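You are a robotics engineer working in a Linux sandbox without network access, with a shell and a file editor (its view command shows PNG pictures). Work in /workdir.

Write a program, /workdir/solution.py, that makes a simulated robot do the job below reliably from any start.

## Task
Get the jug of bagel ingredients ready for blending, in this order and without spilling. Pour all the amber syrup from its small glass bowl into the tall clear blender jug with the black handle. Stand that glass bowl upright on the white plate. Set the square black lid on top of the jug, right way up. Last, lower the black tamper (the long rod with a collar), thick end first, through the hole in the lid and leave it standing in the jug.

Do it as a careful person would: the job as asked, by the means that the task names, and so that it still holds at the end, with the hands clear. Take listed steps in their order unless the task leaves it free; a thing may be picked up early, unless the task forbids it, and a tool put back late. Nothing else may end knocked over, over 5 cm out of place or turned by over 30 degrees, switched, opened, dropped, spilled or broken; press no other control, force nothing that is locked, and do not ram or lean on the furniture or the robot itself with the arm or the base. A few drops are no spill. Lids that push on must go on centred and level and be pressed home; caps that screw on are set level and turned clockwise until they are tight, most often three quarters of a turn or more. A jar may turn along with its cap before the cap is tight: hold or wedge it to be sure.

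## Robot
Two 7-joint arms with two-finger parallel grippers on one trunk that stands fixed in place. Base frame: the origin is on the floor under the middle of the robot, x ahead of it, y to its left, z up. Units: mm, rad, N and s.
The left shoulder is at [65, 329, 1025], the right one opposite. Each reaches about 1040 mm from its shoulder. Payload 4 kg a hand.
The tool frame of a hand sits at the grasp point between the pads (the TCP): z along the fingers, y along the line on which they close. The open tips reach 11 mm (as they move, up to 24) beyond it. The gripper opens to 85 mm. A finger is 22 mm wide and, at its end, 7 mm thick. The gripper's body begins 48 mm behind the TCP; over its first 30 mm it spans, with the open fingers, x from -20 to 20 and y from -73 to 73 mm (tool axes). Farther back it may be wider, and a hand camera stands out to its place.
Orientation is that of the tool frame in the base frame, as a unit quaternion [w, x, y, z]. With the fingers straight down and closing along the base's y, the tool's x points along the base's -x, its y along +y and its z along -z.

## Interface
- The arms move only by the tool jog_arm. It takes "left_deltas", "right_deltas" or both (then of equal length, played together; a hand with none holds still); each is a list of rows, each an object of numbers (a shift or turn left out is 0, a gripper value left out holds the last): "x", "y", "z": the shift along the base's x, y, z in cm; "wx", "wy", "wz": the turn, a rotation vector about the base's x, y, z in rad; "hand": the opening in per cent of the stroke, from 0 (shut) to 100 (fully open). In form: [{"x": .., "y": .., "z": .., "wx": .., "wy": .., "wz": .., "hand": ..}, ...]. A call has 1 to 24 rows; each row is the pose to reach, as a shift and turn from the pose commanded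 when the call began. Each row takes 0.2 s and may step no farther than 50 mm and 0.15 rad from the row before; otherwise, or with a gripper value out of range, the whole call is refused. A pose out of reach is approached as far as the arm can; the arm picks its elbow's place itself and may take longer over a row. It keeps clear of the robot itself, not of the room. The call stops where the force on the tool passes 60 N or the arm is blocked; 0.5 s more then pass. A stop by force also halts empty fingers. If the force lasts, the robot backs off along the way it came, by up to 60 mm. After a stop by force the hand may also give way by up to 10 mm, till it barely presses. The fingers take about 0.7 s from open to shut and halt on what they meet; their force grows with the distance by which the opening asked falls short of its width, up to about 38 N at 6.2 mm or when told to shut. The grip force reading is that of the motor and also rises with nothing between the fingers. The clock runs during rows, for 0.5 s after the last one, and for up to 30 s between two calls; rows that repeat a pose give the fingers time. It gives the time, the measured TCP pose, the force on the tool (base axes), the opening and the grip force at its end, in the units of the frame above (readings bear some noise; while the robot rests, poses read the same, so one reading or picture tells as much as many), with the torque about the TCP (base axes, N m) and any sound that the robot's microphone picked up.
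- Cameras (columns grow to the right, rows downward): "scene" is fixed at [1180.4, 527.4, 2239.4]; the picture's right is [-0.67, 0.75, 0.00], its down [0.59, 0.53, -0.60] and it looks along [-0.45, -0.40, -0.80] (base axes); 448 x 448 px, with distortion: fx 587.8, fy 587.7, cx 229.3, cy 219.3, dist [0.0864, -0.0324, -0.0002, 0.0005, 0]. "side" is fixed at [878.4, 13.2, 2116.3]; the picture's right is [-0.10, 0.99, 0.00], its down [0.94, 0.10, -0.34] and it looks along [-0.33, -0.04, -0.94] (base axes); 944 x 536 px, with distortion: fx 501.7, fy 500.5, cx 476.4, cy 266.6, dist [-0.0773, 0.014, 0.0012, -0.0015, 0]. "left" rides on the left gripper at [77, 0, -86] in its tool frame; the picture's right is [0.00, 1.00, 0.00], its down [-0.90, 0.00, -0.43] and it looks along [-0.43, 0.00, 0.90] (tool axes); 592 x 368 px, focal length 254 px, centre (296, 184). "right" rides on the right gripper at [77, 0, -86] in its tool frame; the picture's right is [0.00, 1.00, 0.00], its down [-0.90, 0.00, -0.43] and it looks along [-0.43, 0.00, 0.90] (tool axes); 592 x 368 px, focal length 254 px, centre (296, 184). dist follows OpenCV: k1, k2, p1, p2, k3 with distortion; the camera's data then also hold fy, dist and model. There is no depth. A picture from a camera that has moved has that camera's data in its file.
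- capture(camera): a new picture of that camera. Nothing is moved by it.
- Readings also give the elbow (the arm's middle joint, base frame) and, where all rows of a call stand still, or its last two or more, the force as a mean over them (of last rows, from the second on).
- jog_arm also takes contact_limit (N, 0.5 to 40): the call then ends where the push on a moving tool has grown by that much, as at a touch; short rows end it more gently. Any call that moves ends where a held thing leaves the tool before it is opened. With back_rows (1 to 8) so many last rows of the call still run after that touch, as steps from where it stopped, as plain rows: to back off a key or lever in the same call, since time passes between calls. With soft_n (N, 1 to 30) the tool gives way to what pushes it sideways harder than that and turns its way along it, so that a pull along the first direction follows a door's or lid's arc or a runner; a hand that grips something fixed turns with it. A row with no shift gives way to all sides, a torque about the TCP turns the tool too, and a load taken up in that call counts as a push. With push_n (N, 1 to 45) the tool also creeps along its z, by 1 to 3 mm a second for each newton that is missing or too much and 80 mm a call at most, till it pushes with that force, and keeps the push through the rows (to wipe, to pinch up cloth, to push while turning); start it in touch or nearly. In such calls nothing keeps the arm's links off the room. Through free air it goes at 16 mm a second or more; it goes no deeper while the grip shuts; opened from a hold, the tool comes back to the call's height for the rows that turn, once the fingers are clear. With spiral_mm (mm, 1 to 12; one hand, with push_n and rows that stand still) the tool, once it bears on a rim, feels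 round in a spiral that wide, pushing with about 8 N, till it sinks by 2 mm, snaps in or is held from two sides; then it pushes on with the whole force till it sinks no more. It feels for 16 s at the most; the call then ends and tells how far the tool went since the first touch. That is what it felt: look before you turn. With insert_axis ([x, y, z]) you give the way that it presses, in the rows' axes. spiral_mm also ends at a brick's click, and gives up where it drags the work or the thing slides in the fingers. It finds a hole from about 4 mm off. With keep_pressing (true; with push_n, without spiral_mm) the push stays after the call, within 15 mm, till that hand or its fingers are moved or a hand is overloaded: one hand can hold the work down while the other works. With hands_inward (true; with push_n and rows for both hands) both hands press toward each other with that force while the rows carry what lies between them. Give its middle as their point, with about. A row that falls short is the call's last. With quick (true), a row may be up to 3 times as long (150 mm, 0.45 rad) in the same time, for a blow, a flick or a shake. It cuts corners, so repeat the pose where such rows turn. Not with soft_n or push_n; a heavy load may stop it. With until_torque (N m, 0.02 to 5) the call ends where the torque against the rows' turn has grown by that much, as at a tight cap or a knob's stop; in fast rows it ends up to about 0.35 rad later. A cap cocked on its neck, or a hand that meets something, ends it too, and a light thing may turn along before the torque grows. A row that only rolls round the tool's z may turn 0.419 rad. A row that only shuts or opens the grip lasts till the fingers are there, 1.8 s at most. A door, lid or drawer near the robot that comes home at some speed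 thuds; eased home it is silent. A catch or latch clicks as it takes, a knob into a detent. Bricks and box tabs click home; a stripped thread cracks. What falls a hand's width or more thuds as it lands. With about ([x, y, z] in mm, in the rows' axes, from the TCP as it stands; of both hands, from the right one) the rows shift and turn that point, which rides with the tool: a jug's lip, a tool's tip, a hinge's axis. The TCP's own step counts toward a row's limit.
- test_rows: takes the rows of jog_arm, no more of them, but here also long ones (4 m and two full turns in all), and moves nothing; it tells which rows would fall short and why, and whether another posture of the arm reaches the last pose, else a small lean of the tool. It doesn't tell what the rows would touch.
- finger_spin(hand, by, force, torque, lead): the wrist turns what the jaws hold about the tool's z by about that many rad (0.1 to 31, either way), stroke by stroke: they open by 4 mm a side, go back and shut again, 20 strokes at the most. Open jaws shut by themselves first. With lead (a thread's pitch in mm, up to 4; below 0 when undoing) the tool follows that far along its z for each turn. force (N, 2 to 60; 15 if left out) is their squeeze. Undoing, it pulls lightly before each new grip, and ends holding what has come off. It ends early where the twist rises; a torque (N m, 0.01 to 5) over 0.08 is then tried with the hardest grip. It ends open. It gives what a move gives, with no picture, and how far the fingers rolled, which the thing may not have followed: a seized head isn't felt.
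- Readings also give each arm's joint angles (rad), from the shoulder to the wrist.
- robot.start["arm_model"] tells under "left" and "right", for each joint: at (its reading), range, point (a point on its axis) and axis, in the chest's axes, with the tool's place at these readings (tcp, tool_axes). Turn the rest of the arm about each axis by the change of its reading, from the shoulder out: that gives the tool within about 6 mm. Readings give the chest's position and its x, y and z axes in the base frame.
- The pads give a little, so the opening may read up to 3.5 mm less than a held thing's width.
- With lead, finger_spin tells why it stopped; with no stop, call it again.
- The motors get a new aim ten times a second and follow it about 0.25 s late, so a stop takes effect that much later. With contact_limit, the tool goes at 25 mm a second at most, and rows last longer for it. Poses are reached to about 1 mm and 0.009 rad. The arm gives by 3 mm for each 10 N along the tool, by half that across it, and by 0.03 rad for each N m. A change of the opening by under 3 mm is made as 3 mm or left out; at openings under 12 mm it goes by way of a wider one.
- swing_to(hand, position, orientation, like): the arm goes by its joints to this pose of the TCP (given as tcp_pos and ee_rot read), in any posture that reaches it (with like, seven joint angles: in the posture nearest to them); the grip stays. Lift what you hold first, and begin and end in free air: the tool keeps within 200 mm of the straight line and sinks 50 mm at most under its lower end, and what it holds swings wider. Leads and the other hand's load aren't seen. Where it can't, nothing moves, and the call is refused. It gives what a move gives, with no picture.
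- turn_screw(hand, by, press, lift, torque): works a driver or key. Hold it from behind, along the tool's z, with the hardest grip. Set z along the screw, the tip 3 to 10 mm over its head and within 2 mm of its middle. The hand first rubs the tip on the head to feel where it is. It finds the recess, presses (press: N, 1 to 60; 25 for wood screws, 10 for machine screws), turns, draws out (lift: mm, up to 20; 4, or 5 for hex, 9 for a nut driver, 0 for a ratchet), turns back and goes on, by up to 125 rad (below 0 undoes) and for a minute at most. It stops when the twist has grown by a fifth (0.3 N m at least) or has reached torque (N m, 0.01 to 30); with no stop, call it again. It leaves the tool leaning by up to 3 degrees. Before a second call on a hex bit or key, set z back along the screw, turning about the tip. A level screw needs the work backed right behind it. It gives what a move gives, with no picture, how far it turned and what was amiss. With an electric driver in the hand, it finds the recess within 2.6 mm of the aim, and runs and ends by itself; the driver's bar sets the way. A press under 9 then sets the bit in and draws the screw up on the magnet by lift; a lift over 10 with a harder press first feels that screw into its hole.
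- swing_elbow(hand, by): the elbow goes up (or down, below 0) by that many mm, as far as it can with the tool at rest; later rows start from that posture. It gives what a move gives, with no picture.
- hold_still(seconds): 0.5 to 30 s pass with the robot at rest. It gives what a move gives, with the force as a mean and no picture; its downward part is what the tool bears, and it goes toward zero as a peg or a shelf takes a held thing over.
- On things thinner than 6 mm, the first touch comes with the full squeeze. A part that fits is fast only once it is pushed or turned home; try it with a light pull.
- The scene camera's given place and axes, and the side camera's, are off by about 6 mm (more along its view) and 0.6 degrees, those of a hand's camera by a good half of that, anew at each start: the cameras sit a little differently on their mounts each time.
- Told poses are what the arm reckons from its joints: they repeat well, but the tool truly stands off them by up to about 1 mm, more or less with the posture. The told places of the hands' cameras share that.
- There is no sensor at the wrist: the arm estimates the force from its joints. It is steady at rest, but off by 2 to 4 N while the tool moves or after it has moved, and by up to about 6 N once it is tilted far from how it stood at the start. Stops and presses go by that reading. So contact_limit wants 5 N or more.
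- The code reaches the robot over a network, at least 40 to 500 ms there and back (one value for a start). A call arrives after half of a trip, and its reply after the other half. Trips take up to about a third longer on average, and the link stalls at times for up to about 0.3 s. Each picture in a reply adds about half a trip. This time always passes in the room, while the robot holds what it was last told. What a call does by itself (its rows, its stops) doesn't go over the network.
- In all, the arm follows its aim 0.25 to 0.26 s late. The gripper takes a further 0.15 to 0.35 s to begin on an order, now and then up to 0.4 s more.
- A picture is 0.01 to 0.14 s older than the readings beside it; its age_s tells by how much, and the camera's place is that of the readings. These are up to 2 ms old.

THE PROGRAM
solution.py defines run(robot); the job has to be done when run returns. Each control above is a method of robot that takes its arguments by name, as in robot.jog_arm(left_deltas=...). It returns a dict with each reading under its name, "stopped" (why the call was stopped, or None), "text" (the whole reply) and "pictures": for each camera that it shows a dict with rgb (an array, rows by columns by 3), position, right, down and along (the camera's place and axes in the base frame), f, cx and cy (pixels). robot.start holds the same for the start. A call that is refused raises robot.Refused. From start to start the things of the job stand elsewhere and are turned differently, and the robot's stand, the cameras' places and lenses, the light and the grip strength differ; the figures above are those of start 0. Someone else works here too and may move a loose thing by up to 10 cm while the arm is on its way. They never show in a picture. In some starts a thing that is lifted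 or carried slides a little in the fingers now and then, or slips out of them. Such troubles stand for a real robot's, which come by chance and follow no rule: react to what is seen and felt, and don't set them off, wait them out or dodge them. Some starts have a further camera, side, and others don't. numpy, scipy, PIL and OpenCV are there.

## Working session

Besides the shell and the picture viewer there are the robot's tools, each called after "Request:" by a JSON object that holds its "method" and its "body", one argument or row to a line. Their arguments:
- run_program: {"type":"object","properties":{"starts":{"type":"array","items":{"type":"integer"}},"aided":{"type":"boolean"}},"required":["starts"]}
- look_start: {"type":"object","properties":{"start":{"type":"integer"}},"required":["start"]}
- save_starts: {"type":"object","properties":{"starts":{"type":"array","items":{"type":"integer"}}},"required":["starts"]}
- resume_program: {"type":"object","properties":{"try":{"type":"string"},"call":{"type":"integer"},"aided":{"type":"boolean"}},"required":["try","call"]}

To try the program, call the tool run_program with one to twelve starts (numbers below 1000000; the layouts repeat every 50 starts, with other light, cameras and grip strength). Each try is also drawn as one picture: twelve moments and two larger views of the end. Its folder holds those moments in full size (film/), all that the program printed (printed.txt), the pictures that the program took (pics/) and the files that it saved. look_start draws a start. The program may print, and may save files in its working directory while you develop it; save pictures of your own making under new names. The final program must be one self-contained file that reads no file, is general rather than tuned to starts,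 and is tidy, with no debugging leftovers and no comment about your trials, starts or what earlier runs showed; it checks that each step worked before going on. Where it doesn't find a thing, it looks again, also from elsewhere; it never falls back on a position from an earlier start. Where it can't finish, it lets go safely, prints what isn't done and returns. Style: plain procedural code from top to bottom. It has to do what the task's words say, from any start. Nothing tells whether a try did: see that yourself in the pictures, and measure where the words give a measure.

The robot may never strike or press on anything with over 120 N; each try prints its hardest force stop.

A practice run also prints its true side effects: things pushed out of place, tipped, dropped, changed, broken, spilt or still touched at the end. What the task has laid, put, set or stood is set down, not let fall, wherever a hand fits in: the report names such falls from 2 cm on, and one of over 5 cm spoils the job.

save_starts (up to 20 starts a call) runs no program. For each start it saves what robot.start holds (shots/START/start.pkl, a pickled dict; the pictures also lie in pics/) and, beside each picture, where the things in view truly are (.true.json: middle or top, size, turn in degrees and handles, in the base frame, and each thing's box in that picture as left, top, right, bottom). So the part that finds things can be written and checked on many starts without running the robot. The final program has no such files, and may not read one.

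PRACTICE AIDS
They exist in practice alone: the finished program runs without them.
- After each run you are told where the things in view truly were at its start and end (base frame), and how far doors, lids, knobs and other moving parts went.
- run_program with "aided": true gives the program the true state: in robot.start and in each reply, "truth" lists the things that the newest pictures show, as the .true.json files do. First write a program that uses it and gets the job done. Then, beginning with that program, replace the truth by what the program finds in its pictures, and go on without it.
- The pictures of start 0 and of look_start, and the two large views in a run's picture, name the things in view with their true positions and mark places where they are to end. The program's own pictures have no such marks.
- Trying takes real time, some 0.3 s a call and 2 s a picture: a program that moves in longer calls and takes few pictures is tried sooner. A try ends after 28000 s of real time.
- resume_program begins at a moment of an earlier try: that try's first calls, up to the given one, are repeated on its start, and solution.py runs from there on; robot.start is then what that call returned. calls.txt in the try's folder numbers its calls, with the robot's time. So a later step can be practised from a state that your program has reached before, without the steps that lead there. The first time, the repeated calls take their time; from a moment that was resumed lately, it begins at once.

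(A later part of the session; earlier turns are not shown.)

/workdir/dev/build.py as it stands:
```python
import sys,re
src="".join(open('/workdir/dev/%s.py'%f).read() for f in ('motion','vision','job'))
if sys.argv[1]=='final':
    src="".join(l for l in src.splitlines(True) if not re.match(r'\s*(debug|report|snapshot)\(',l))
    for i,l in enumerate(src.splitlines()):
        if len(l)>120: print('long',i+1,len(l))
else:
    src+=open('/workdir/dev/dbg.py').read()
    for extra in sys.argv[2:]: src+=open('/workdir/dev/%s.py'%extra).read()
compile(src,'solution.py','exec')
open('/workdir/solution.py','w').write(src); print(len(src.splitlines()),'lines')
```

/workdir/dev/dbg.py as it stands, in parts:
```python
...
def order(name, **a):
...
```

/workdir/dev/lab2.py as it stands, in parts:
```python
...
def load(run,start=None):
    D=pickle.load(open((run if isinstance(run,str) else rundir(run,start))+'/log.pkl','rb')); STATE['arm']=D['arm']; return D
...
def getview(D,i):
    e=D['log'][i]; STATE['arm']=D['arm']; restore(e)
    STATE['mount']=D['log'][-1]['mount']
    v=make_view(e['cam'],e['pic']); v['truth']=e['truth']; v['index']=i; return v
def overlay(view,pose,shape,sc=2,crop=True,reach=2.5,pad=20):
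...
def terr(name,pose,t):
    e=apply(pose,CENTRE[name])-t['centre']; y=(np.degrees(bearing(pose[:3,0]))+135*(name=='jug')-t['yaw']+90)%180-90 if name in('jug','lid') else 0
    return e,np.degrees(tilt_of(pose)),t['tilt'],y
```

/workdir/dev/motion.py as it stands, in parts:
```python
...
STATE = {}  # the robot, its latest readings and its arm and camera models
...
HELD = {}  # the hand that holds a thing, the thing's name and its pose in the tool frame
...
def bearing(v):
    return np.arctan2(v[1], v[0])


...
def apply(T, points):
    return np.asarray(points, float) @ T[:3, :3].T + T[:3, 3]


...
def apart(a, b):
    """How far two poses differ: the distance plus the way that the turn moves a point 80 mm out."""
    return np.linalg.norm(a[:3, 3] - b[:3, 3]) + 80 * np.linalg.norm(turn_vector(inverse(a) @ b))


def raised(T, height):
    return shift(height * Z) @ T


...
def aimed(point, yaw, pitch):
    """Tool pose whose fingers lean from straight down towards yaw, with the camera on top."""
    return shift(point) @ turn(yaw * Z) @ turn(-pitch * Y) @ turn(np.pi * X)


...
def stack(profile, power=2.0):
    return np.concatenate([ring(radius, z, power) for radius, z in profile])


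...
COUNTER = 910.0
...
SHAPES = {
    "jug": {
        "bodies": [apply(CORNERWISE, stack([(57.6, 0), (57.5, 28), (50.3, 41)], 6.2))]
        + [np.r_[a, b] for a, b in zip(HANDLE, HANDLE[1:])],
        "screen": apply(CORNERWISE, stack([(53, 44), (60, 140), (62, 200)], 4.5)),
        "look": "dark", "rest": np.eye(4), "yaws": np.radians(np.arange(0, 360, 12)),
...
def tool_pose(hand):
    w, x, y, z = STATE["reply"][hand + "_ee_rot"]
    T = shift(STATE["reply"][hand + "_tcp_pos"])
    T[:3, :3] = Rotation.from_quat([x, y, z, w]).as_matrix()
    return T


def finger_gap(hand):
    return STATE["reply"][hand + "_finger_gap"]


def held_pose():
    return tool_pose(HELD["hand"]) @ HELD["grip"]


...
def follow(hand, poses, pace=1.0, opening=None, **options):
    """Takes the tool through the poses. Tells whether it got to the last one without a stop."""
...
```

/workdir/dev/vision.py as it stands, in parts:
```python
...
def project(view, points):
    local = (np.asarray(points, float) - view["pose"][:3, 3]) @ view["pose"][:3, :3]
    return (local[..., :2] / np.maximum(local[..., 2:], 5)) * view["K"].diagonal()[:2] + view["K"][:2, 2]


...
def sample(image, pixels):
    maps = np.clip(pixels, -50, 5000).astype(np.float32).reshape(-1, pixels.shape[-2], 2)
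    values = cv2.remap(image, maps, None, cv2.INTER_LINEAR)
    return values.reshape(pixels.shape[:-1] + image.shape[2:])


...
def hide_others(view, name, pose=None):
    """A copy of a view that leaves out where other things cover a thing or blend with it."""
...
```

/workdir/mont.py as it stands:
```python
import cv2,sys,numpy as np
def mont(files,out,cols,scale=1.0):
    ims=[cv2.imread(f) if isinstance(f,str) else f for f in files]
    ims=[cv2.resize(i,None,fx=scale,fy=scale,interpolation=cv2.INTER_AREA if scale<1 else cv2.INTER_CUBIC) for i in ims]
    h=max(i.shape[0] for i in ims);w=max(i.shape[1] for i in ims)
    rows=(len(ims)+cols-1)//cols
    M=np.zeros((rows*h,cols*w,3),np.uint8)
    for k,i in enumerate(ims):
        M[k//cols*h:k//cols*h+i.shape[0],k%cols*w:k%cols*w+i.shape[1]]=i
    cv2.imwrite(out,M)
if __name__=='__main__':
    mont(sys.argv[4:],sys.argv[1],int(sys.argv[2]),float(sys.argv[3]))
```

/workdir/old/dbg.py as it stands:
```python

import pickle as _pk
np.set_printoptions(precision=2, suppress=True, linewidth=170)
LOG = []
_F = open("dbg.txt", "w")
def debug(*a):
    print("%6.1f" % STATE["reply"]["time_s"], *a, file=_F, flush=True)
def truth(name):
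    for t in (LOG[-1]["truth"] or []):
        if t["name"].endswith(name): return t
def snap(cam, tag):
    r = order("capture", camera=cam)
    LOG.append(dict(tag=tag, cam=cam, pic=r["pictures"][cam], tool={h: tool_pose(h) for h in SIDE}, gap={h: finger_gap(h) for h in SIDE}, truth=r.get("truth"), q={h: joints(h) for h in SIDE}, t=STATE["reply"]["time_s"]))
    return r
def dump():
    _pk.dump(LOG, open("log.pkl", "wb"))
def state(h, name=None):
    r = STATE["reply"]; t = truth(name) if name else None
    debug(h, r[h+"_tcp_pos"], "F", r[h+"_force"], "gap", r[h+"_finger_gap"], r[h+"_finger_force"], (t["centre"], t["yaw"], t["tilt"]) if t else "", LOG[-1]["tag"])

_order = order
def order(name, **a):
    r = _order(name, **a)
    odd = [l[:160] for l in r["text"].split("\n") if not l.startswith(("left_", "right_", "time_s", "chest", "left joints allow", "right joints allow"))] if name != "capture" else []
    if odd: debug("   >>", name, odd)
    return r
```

```bash
cd /workdir; cat > dev/x3.py <<'EOF'
def run(robot):
    s=_pk.load(open('/workdir/shots/1/start.pkl','rb')) if 0 else None
    STATE.update(robot=robot, reply=robot.start, mount={})
    def show(tag):
        r=order("capture",camera="left")
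        t=[t for t in r["truth"] if t["name"] in("blender lid","blender jug")]
        print(tag,[(x["centre"],x["yaw"],x["tilt"],x["foot_top_z"]) for x in t],STATE["reply"]["right_tcp_pos"],STATE["reply"]["right_force"],[l for l in STATE["reply"]["text"].split("\n") if "sound" in l or "hear" in l])
    show("start")
    T=aimed([583,-59,1244+11+40],np.radians(-8),0.0)
    follow("right",[raised(tool_pose("right"),20),T],0.5,85)
    follow("right",[raised(T,-30)],0.2)
    show("above")
    for f in (10,20,35):
        order("jog_arm",right_deltas=[{}]*12,push_n=f); show("push %d"%f)
    follow("right",[T],0.3); show("off")
    order("hold_still",seconds=3); show("later")
EOF
python dev/build.py dev x3; sed -n 74,78p runs/011_start1/calls.txt
```

```text
1314 lines
74 169.6 s jog_arm
75 169.8 s capture
76 170.0 s capture
77 171.8 s jog_arm
78 175.8 s jog_arm
```

Request:
{"method": "resume_program", "body": {
  "try": "011_start1",
  "call": 74,
  "aided": true
}}

```text
start 1: the program ran to its end; ended at 193 s after 14 calls; force stops 0; side effects: blender lid is still touched; picture: runs/013_start1/film.png
truly, at the start (base frame, mm): glass syrup bowl middle [728.0, 382.0, 935.0], turned 35.0 degrees; blender jug middle [569.0, -37.0, 1055.0], turned -97.0 degrees; side plate middle [830.0, 170.0, 920.0], turned -90.0 degrees; blender lid middle [598.0, -366.0, 942.0], turned -53.0 degrees; blender tamper middle [805.0, -207.0, 944.0], turned -142.0 degrees
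truly, at the end (base frame, mm): glass syrup bowl middle [828.0, 169.0, 941.0], turned 19.0 degrees; blender jug middle [576.0, -40.0, 1058.0], turned -97.0 degrees; side plate middle [830.0, 170.0, 920.0], turned -90.0 degrees; blender lid middle [598.0, -64.0, 1217.0], turned -8.0 degrees; blender tamper middle [805.0, -207.0, 944.0], turned -142.0 degrees; lid middle [1010.0, -100.0, 1029.0], turned -90.0 degrees
truly, parts that move: baking unit top drawer slides from 0 (shut) to 380 (open) mm: 0 at the start, 0 to 0 on the way, 0 at the end; bowl cupboard drawer slides from 0 (shut) to 380 (open) mm: 0 at the start, 0 to 0 on the way, 0 at the end; kitchen scale tare button slides from 0 (shut) to 2 (open) mm: -0 at the start, -0 to -0 on the way, -0 at the end
start [([569.0, -37.0, 1055.0], -97.0, 0, [910.0, 1199.0]), ([583.0, -59.0, 1212.0], -8.0, 3, [1174.0, 1249.0])] [539.9, -2.0, 1324.9] [0.0, -1.2, -1.7] []
above [([569.0, -37.0, 1055.0], -97.0, 0, [910.0, 1199.0]), ([583.0, -59.0, 1212.0], -8.0, 3, [1174.0, 1249.0])] [544.7, -8.2, 1325.6] [0.4, -2.3, 0.3] []
push 10 [([569.0, -37.0, 1055.0], -97.0, 0, [910.0, 1199.0]), ([583.0, -59.0, 1212.0], -8.0, 3, [1174.0, 1249.0])] [570.6, -11.8, 1284.5] [0.7, -1.2, 0.9] []
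push 20 [([573.0, -37.0, 1056.0], -97.0, 1, [910.0, 1203.0]), ([591.0, -61.0, 1214.0], -8.0, 3, [1178.0, 1249.0])] [606.3, -16.6, 1226.5] [-2.0, -1.2, 2.3] []
push 35 [([578.0, -40.0, 1059.0], -96.0, 4, [910.0, 1209.0]), ([601.0, -63.0, 1214.0], -6.0, 2, [1179.0, 1249.0])] [617.9, -21.1, 1217.2] [-8.1, 1.4, 34.4] []
off [([576.0, -40.0, 1058.0], -96.0, 3, [910.0, 1207.0]), ([598.0, -65.0, 1217.0], -8.0, 6, [1179.0, 1255.0])] [613.2, -34.6, 1222.8] [-1.6, 1.8, -2.8] []
later [([576.0, -40.0, 1058.0], -97.0, 2, [910.0, 1206.0]), ([598.0, -64.0, 1217.0], -8.0, 6, [1179.0, 1255.0])] [613.1, -34.7, 1222.4] [-1.8, 2.0, -2.7] []
```

```bash
cd /workdir; cat runs/013_start1/dbg.txt | cut -c1-200; python - <<'EOF'
s=open('/workdir/dev/x3.py').read()
s=s.replace('T=aimed([583,-59,1244+11+40],np.radians(-8),0.0)','yaw=bearing(tool_pose("right")[:3,2]); print(yaw); T=aimed([583,-59,1244+11+40],yaw,0.0)')
s=s.replace('    show("above")\n','    show("above")\n    if apart(tool_pose("right"),raised(T,-30))>8: return\n')
open('/workdir/dev/x3.py','w').write(s)
EOF
python dev/build.py dev x3
```

```text
 171.5 #2    >> jog_arm ['right hand out of reach, approached as far as the arm can: row 2 (row 2: joint 4, 6 at its end (1 is at the shoulder); short by 11.0 mm and 0.0 rad)']
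 171.5 #2 short right None [-51.14 -49.87 -38.8 ]
 175.7 #3    >> jog_arm ['right hand out of reach, approached as far as the arm can: row 5 (row 5: joint 4, 6 at its end (1 is at the shoulder); short by 6.0 mm and 0.07 rad)']
 175.7 #3 short right None [-10.51 -19.86 -31.  ]
 182.5 #7    TRUE MOVE jug [569.0, -37.0, 1055.0] [573.0, -37.0, 1056.0] -97.0 1
 182.5 #7    TRUE MOVE lid [583.0, -59.0, 1212.0] [591.0, -61.0, 1214.0] -8.0 3
 185.8 #9    TRUE MOVE jug [573.0, -37.0, 1056.0] [578.0, -40.0, 1059.0] -96.0 4
 185.8 #9    TRUE MOVE lid [591.0, -61.0, 1214.0] [601.0, -63.0, 1214.0] -6.0 2
 188.4 #11    TRUE MOVE lid [601.0, -63.0, 1214.0] [598.0, -65.0, 1217.0] -8.0 6
 188.4 #11    >> jog_arm ['right hand out of reach, approached as far as the arm can: row 8 (row 8: joint 4 at its end (1 is at the shoulder); short by 6.0 mm and 0.035 rad)']
 188.4 #11 short right None [ 26.51 -28.37  72.2 ]
1315 lines
```

Request:
{"method": "resume_program", "body": {
  "try": "011_start1",
  "call": 74,
  "aided": true
}}

```text
start 1: the program ran to its end; ended at 176 s after 4 calls; force stops 0; side effects: none; picture: runs/014_start1/film.png
truly, at the start (base frame, mm): glass syrup bowl middle [728.0, 382.0, 935.0], turned 35.0 degrees; blender jug middle [569.0, -37.0, 1055.0], turned -97.0 degrees; side plate middle [830.0, 170.0, 920.0], turned -90.0 degrees; blender lid middle [598.0, -366.0, 942.0], turned -53.0 degrees; blender tamper middle [805.0, -207.0, 944.0], turned -142.0 degrees
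truly, at the end (base frame, mm): glass syrup bowl middle [828.0, 169.0, 941.0], turned 19.0 degrees; blender jug middle [569.0, -37.0, 1055.0], turned -97.0 degrees; side plate middle [830.0, 170.0, 920.0], turned -90.0 degrees; blender lid middle [583.0, -59.0, 1212.0], turned -8.0 degrees; blender tamper middle [805.0, -207.0, 944.0], turned -142.0 degrees
start [([569.0, -37.0, 1055.0], -97.0, 0, [910.0, 1199.0]), ([583.0, -59.0, 1212.0], -8.0, 3, [1174.0, 1249.0])] [539.9, -2.0, 1324.9] [0.0, -1.2, -1.7] []
-0.17239647811152403
above [([569.0, -37.0, 1055.0], -97.0, 0, [910.0, 1199.0]), ([583.0, -59.0, 1212.0], -8.0, 3, [1174.0, 1249.0])] [544.5, -7.1, 1326.1] [1.0, -2.3, -0.8] []
```

```bash
cd /workdir; python - <<'EOF'
s=open('/workdir/dev/x3.py').read()
s=s.replace('T=aimed([583,-59,1244+11+40],yaw,0.0)','T=aimed([583-6,-59,1244+16+40],yaw,0.6)')
s=s.replace('''order("jog_arm",right_deltas=[{}]*12,push_n=f); show("push %d"%f)''','''follow("right",[raised(tool_pose("right"),-25)],0.03,contact_limit=f); order("hold_still",seconds=1); show("push %d"%f)''').replace("(10,20,35)","(10,12,15)")
open('/workdir/dev/x3.py','w').write(s)
EOF
python dev/build.py dev x3
```

```text
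1315 lines
```

Request:
{"method": "resume_program", "body": {
  "try": "011_start1",
  "call": 74,
  "aided": true
}}

```text
start 1: the program ran to its end; ended at 197 s after 17 calls; force stops 0; side effects: none; picture: runs/015_start1/film.png
truly, at the start (base frame, mm): glass syrup bowl middle [728.0, 382.0, 935.0], turned 35.0 degrees; blender jug middle [569.0, -37.0, 1055.0], turned -97.0 degrees; side plate middle [830.0, 170.0, 920.0], turned -90.0 degrees; blender lid middle [598.0, -366.0, 942.0], turned -53.0 degrees; blender tamper middle [805.0, -207.0, 944.0], turned -142.0 degrees
truly, at the end (base frame, mm): glass syrup bowl middle [828.0, 169.0, 941.0], turned 19.0 degrees; blender jug middle [569.0, -37.0, 1055.0], turned -97.0 degrees; side plate middle [830.0, 170.0, 920.0], turned -90.0 degrees; blender lid middle [583.0, -59.0, 1212.0], turned -8.0 degrees; blender tamper middle [805.0, -207.0, 944.0], turned -142.0 degrees
start [([569.0, -37.0, 1055.0], -97.0, 0, [910.0, 1199.0]), ([583.0, -59.0, 1212.0], -8.0, 3, [1174.0, 1249.0])] [539.9, -2.0, 1324.9] [0.0, -1.2, -1.7] []
-0.17239647811152403
above [([569.0, -37.0, 1055.0], -97.0, 0, [910.0, 1199.0]), ([583.0, -59.0, 1212.0], -8.0, 3, [1174.0, 1249.0])] [576.9, -59.3, 1270.3] [1.4, -0.1, -0.4] []
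push 10 [([569.0, -37.0, 1055.0], -97.0, 0, [910.0, 1199.0]), ([583.0, -59.0, 1212.0], -8.0, 3, [1174.0, 1249.0])] [576.3, -59.4, 1259.3] [0.6, -1.7, 2.5] []
push 12 [([569.0, -37.0, 1055.0], -97.0, 0, [910.0, 1199.0]), ([583.0, -59.0, 1212.0], -8.0, 3, [1175.0, 1249.0])] [576.1, -59.2, 1259.2] [1.7, -2.2, 3.1] []
push 15 [([569.0, -37.0, 1055.0], -97.0, 0, [910.0, 1199.0]), ([583.0, -59.0, 1212.0], -8.0, 3, [1175.0, 1249.0])] [576.1, -59.2, 1259.1] [1.6, -0.9, 4.0] []
off [([569.0, -37.0, 1055.0], -97.0, 0, [910.0, 1199.0]), ([583.0, -59.0, 1212.0], -8.0, 3, [1175.0, 1248.0])] [577.7, -59.3, 1298.6] [0.4, -0.2, 0.5] []
later [([569.0, -37.0, 1055.0], -97.0, 0, [910.0, 1199.0]), ([583.0, -59.0, 1212.0], -8.0, 3, [1175.0, 1248.0])] [577.9, -59.0, 1298.3] [0.5, -0.1, 0.4] []
```

```bash
cd /workdir; python - <<'EOF'
s=open('/workdir/dev/x3.py').read()
s=s.replace('''follow("right",[raised(tool_pose("right"),-25)],0.03,contact_limit=f); order("hold_still",seconds=1); show("push %d"%f)''','''order("jog_arm",right_deltas=[{"z":-f/20},{"z":-f/10},{"z":-f/10},{"z":-f/10}]); show("push %d"%f)''').replace("(10,12,15)","(12,3,3,3)")
open('/workdir/dev/x3.py','w').write(s)
EOF
python dev/build.py dev x3
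```

```text
1315 lines
```

Request:
{"method": "resume_program", "body": {
  "try": "011_start1",
  "call": 74,
  "aided": true
}}

```text
start 1: the program ran to its end; ended at 188 s after 16 calls; force stops 0; side effects: none; picture: runs/016_start1/film.png
truly, at the start (base frame, mm): glass syrup bowl middle [728.0, 382.0, 935.0], turned 35.0 degrees; blender jug middle [569.0, -37.0, 1055.0], turned -97.0 degrees; side plate middle [830.0, 170.0, 920.0], turned -90.0 degrees; blender lid middle [598.0, -366.0, 942.0], turned -53.0 degrees; blender tamper middle [805.0, -207.0, 944.0], turned -142.0 degrees
truly, at the end (base frame, mm): glass syrup bowl middle [828.0, 169.0, 941.0], turned 19.0 degrees; blender jug middle [569.0, -37.0, 1055.0], turned -97.0 degrees; side plate middle [830.0, 170.0, 920.0], turned -90.0 degrees; blender lid middle [583.0, -59.0, 1212.0], turned -8.0 degrees; blender tamper middle [805.0, -207.0, 944.0], turned -142.0 degrees
start [([569.0, -37.0, 1055.0], -97.0, 0, [910.0, 1199.0]), ([583.0, -59.0, 1212.0], -8.0, 3, [1174.0, 1249.0])] [539.9, -2.0, 1324.9] [0.0, -1.2, -1.7] []
-0.17239647811152403
above [([569.0, -37.0, 1055.0], -97.0, 0, [910.0, 1199.0]), ([583.0, -59.0, 1212.0], -8.0, 3, [1174.0, 1249.0])] [576.9, -59.3, 1270.3] [1.4, -0.1, -0.4] []
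push 12 [([569.0, -37.0, 1055.0], -97.0, 0, [910.0, 1199.0]), ([583.0, -59.0, 1212.0], -8.0, 3, [1174.0, 1249.0])] [576.9, -59.4, 1259.8] [1.4, 0.6, 2.8] []
push 3 [([569.0, -37.0, 1055.0], -97.0, 0, [910.0, 1199.0]), ([583.0, -59.0, 1211.0], -8.0, 3, [1174.0, 1249.0])] [576.7, -59.4, 1259.3] [2.0, 0.8, 5.7] []
push 3 [([569.0, -37.0, 1055.0], -97.0, 0, [910.0, 1199.0]), ([583.0, -59.0, 1211.0], -8.0, 3, [1174.0, 1249.0])] [576.5, -59.2, 1258.7] [2.2, 0.8, 8.6] []
push 3 [([569.0, -37.0, 1055.0], -97.0, 0, [910.0, 1199.0]), ([583.0, -59.0, 1211.0], -8.0, 3, [1174.0, 1249.0])] [576.4, -58.9, 1258.2] [2.1, 1.5, 11.6] []
off [([569.0, -37.0, 1055.0], -97.0, 0, [910.0, 1199.0]), ([583.0, -59.0, 1212.0], -8.0, 3, [1175.0, 1249.0])] [577.8, -59.0, 1290.7] [0.9, -0.7, 0.1] []
later [([569.0, -37.0, 1055.0], -97.0, 0, [910.0, 1199.0]), ([583.0, -59.0, 1212.0], -8.0, 3, [1175.0, 1249.0])] [577.8, -59.2, 1290.8] [0.9, -0.6, 0.1] []
```

```bash
cd /workdir; for s in 5 7 8; do echo $s; grep -E "lowered|lid off|lid seat|tamper off" runs/012_start$s/dbg.txt | sed 's/  */ /g' | cut -c1-100; done; python - <<'EOF'
exec(open('/workdir/dev/lab2.py').read())
# colour of the jug's contents and handle, in true-ish pose
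for run,st in [(11,1)]+[(12,s) for s in (0,2,3,4,5,6,7,8)]:
    D=load(run,st); r=[r for r in D['reports'] if r['name']=='jug'][0]; P=r['pose']; out=[]
    for i in [3,7,11]+[k for k in (22,24) if k<len(D['log'])]:
        v=getview(D,i); sm=cv2.medianBlur(v['rgb'],3).astype(np.float32)
        x, y = np.meshgrid(np.arange(540, 900, 20), np.arange(-500, 500, 20)); px=project(v,np.stack([x,y,x*0+COUNTER],-1)); c=sample(cv2.blur(sm,(7,7)),px)[sample(v['free'],px)>0]
        if len(c)<30: continue
        tint=np.median(c[c.mean(1)>=.6*np.percentile(c.mean(1),80)],axis=0); n=sm/tint
        pts=stack([(25,85),(25,105)])[::4]; px=project(v,apply(P,pts)); f=sample(v['free'],px)>0
        h=np.array([[r_,0,z] for r_,z in((100,232),(111,208),(109,170),(106,130))]); ph=project(v,apply(P,h)); fh=sample(v['free'],ph)>0
        if f.sum()>5:
            s=sample(n,px)[f]; out.append('%d: rb %.2f/%.2f g %.2f h %s'%(i,np.percentile(s[:,0]-s[:,2],10),np.median(s[:,0]-s[:,2]),np.median(s.mean(1)),sample(n,ph)[fh].mean(1).round(1)))
    print(st,' | '.join(out))
EOF
```

```text
5
 127.6 #45 lowered -3.54 [-4.1, 0.6, 2.8]
 163.8 #67 lid off [-0.03 -5.18 41.37] [ 5.85 -0.63 2.58]
 167.3 #70 lid off [-0.27 6.79 22.6 ] [-5.4 1.01 -3.33]
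 170.4 #73 lid off [ 0.38 0.46 21.56] [-0.3 0.05 0.07]
 177.3 #76 lowered 0.7 [-1.8, -0.7, -1.3]
 181.4 #80 lid seat [ 0.46 -1.65 -4.35] [ 3.35 -1.83 -0.19]
 222.2 #102 tamper off [-0.29 3.71 29.71] [-0.24 0.45 0.02]
 224.9 #105 tamper off [-3.19 0.8 12.77] [0.23 0.48 0.05]
 227.5 #108 tamper off [-2.47 0.49 12.29] [ 0.16 0.35 -0.01]
 233.3 #111 lowered 175.88 [-0.3, 2.6, -2.2]
 244.3 #114 lowered -1.32 [-0.2, 3.4, -1.1]
7
 128.4 #44 lowered -0.38 [-0.8, -1.6, 3.2]
 194.5 #86 lid off [ 2.33 0.05 40.5 ] [-0.05 -1.73 0.4 ]
 198.0 #89 lid off [-0.65 -0.52 22.07] [-0.15 0.53 -0.13]
 205.0 #92 lowered 8.89 [-2.7, -2.1, 0.4]
 209.3 #94 lowered -0.07 [-2.6, -1.7, 1.8]
 213.9 #98 lid seat [-0.89 -1.63 -4.4 ] [ 2.56 -3.01 -0.71]
 257.6 #121 tamper off [-0.38 0.58 34.36] [0.06 0.16 0.03]
 261.4 #124 tamper off [-0.95 0.62 12.87] [0.12 0.27 0.09]
 277.0 #128 lowered -0.32 [0.1, -0.1, 0.9]
8
 121.9 #44 lowered -2.81 [1.6, 1.8, 1.0]
 159.5 #66 lid off [ 3.81 0.34 38.94] [ 0.22 -3.51 -0.32]
 162.4 #69 lid off [-0.28 0.46 21.54] [ 0.17 -0. 0.19]
 169.2 #72 lowered -0.65 [-0.2, 0.4, -0.4]
 173.4 #76 lid seat [-0.05 1. -4.28] [-2.33 0.16 -0.59]
 221.1 #103 tamper off [22.36 -6.56 37.17] [-1.62 -4.61 0.26]
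 224.4 #106 tamper off [ 1.6 -2.73 12.15] [-0.56 -0.38 -0.12]
 227.3 #109 tamper off [-0.2 -2.07 12.12] [-0.41 0.13 0.15]
 241.5 #113 lowered 3.81 [1.0, -1.6, 0.3]
1 3: rb -0.02/0.05 g 1.00 h [0.3 0.2 0.2 0.2] | 7: rb 0.02/0.05 g 1.16 h [0.5 0.3 0.4 0.3] | 11: rb 0.07/0.08 g 1.23 h [0.6 0.3 0.4 0.4] | 24: rb 0.07/0.10 g 1.08 h [0.4 0.2 0.2 0.2]
0 3: rb 0.02/0.05 g 0.98 h [0.3 0.2] | 7: rb -0.00/0.05 g 1.07 h [0.3 0.3] | 11: rb 0.03/0.07 g 1.12 h [0.8 0.3 0.4 0.3] | 22: rb 0.08/0.10 g 1.08 h [0.3 0.2 0.3 0.3] | 24: rb -0.02/-0.02 g 0.25 h [0.3 0.3 0.3 0.5]
2 11: rb -0.16/-0.08 g 1.35 h [0.8 1.  1.2 1.3]
3 3: rb 0.02/0.04 g 0.96 h [0.2 0.2 0.2] | 7: rb 0.04/0.05 g 1.09 h [0.7 1.1] | 11: rb 0.07/0.09 g 1.14 h [0.6 0.7 0.8 0.7] | 22: rb 0.05/0.06 g 1.09 h [0.7 1.1]
4 3: rb 0.02/0.05 g 1.01 h [0.4 0.5 0.6] | 7: rb 0.04/0.06 g 1.13 h [0.6 0.3 0.3 0.3] | 11: rb 0.01/0.04 g 1.17 h [0.5 0.3 0.3 0.3] | 22: rb 0.11/0.14 g 1.08 h [0.7 0.7 0.8 0.7]
5 3: rb 0.03/0.06 g 0.99 h [0.6] | 7: rb 0.04/0.06 g 1.08 h [0.6 0.3 0.3 0.3] | 11: rb 0.03/0.04 g 1.14 h [0.6 0.3 0.3 0.3] | 22: rb 0.06/0.08 g 1.05 h [0.6 0.6 0.8 0.7] | 24: rb -0.02/-0.02 g 0.32 h [0.3 0.3 0.3 0.4]
6 3: rb 0.05/0.07 g 0.97 h [0.3 0.3 0.3 0.3] | 7: rb 0.04/0.06 g 1.07 h [0.6 0.8] | 11: rb 0.03/0.05 g 1.10 h [0.6 0.8 0.9 0.9] | 22: rb 0.03/0.06 g 1.10 h [0.7 0.9 0.9 0.9] | 24: rb 0.04/0.05 g 1.11 h [0.7 0.9 0.9 0.9]
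7 3: rb 0.01/0.04 g 1.05 h [0.5 0.2 0.2 0.2] | 7: rb 0.02/0.04 g 1.11 h [0.5 0.4 0.3 0.3] | 11: rb 0.02/0.05 g 1.15 h [0.5 0.3 0.3 0.3] | 22: rb 0.09/0.12 g 1.20 h [0.6 0.2 0.2 0.2] | 24: rb -0.01/-0.01 g 0.29 h [0.5 0.2 0.1]
8 3: rb 0.01/0.02 g 1.07 h [0.8 1.1 0.2 0.2] | 7: rb -0.11/-0.08 g 0.44 h [0.4 0.4 0.3 0.3] | 11: rb 0.03/0.04 g 1.09 h [0.4 0.3 0.3 0.3] | 24: rb 0.08/0.11 g 1.17 h [0.6 0.7 0.7 0.8]
```

```bash
cd /workdir; cp dev/vision.py old/vision_v3.py; cp dev/job.py old/job_v3.py; cp dev/motion.py old/motion_v3.py; python - <<'EOF'
exec(open('/workdir/dev/lab2.py').read())
ims=[]
for run,st,vs in ((12,2,(26,27)),(11,1,(25,26))):
    D=load(run,st); 
    V=[getview(D,i) for i in vs]
    P=held_pose(); t=V[0]['truth']['lid']; print(terr('lid',P,t),HELD['grip'][:3,3],finger_gap('right'))
    for v in V: ims.append(overlay(hide_others(v,'lid',P),P,SHAPES['lid'],2,600))
mont(ims,'v/a.png',2)
EOF
```

```text
(array([-0.89, -1.42, -0.23]), np.float64(0.37174137533380786), 0, np.float64(-0.24661668724581887)) [-42.78 -43.19  50.21] 27.6
(array([-0.74,  1.46,  0.93]), np.float64(0.28612981633888523), 0, np.float64(0.3061135534911017)) [-32.63  43.32  52.35] 27.3
```

View /workdir/v/a.png

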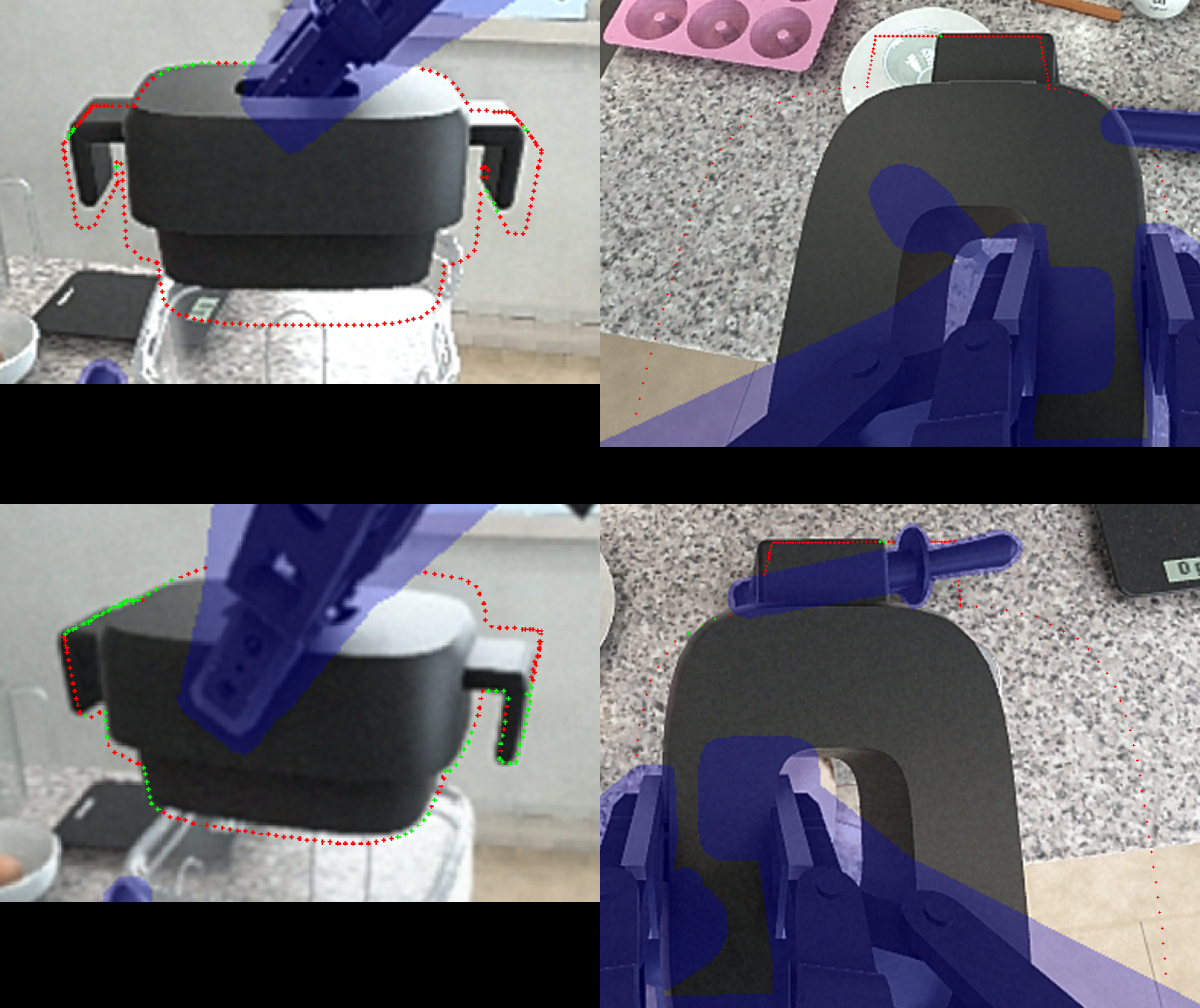

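```bash
cd /workdir; python - <<'EOF'
exec(open('/workdir/dev/lab2.py').read())
for run,st in [(11,1)]+[(12,s) for s in (0,2,4,5,7,8)]:
    D=load(run,st); o=[]; last=None
    for i,e in enumerate(D['log']):
        if e['held'].get('name')=='lid' and e['reply']['time_s']!=last:
            r=e['reply']; last=r['time_s']; t=e['truth']['lid']
            o.append('%.0fs z%.0f gap %.1f f%.0f'%(r['time_s'],r['right_tcp_pos'][2],r['right_finger_gap'],r['right_finger_force']))
    print(st,' | '.join(o[:9]))
EOF
```

```text
1 147s z1032 gap 27.3 f25 | 152s z1291 gap 27.3 f24 | 157s z1268 gap 38.7 f31 | 159s z1269 gap 38.7 f31
0 151s z1036 gap 26.5 f33 | 159s z1293 gap 38.9 f37 | 161s z1277 gap 38.9 f38
2 168s z1035 gap 27.6 f20 | 175s z1291 gap 27.6 f20 | 180s z1283 gap 38.7 f24 | 184s z1271 gap 38.7 f24
4 135s z1032 gap 26.2 f34 | 138s z1032 gap 26.2 f34 | 146s z1032 gap 26.2 f35 | 150s z1032 gap 26.2 f35 | 156s z1032 gap 26.2 f34 | 160s z1032 gap 26.2 f35 | 167s z1032 gap 26.2 f34 | 172s z1032 gap 26.2 f34 | 178s z1032 gap 26.2 f34
5 150s z1028 gap 26.4 f34 | 158s z1282 gap 26.4 f34 | 160s z1308 gap 26.4 f34 | 164s z1282 gap 26.4 f34 | 167s z1268 gap 38.8 f42 | 170s z1263 gap 38.8 f42
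7 152s z1029 gap 26.4 f32 | 160s z1286 gap 26.4 f32 | 163s z1311 gap 26.4 f32 | 167s z1287 gap 26.4 f32 | 170s z1312 gap 26.4 f31 | 174s z1286 gap 26.4 f31 | 176s z1312 gap 26.4 f32 | 180s z1286 gap 26.4 f32 | 183s z1311 gap 26.4 f31
8 151s z1030 gap 26.1 f39 | 160s z1289 gap 38.3 f45 | 162s z1272 gap 38.9 f44
```

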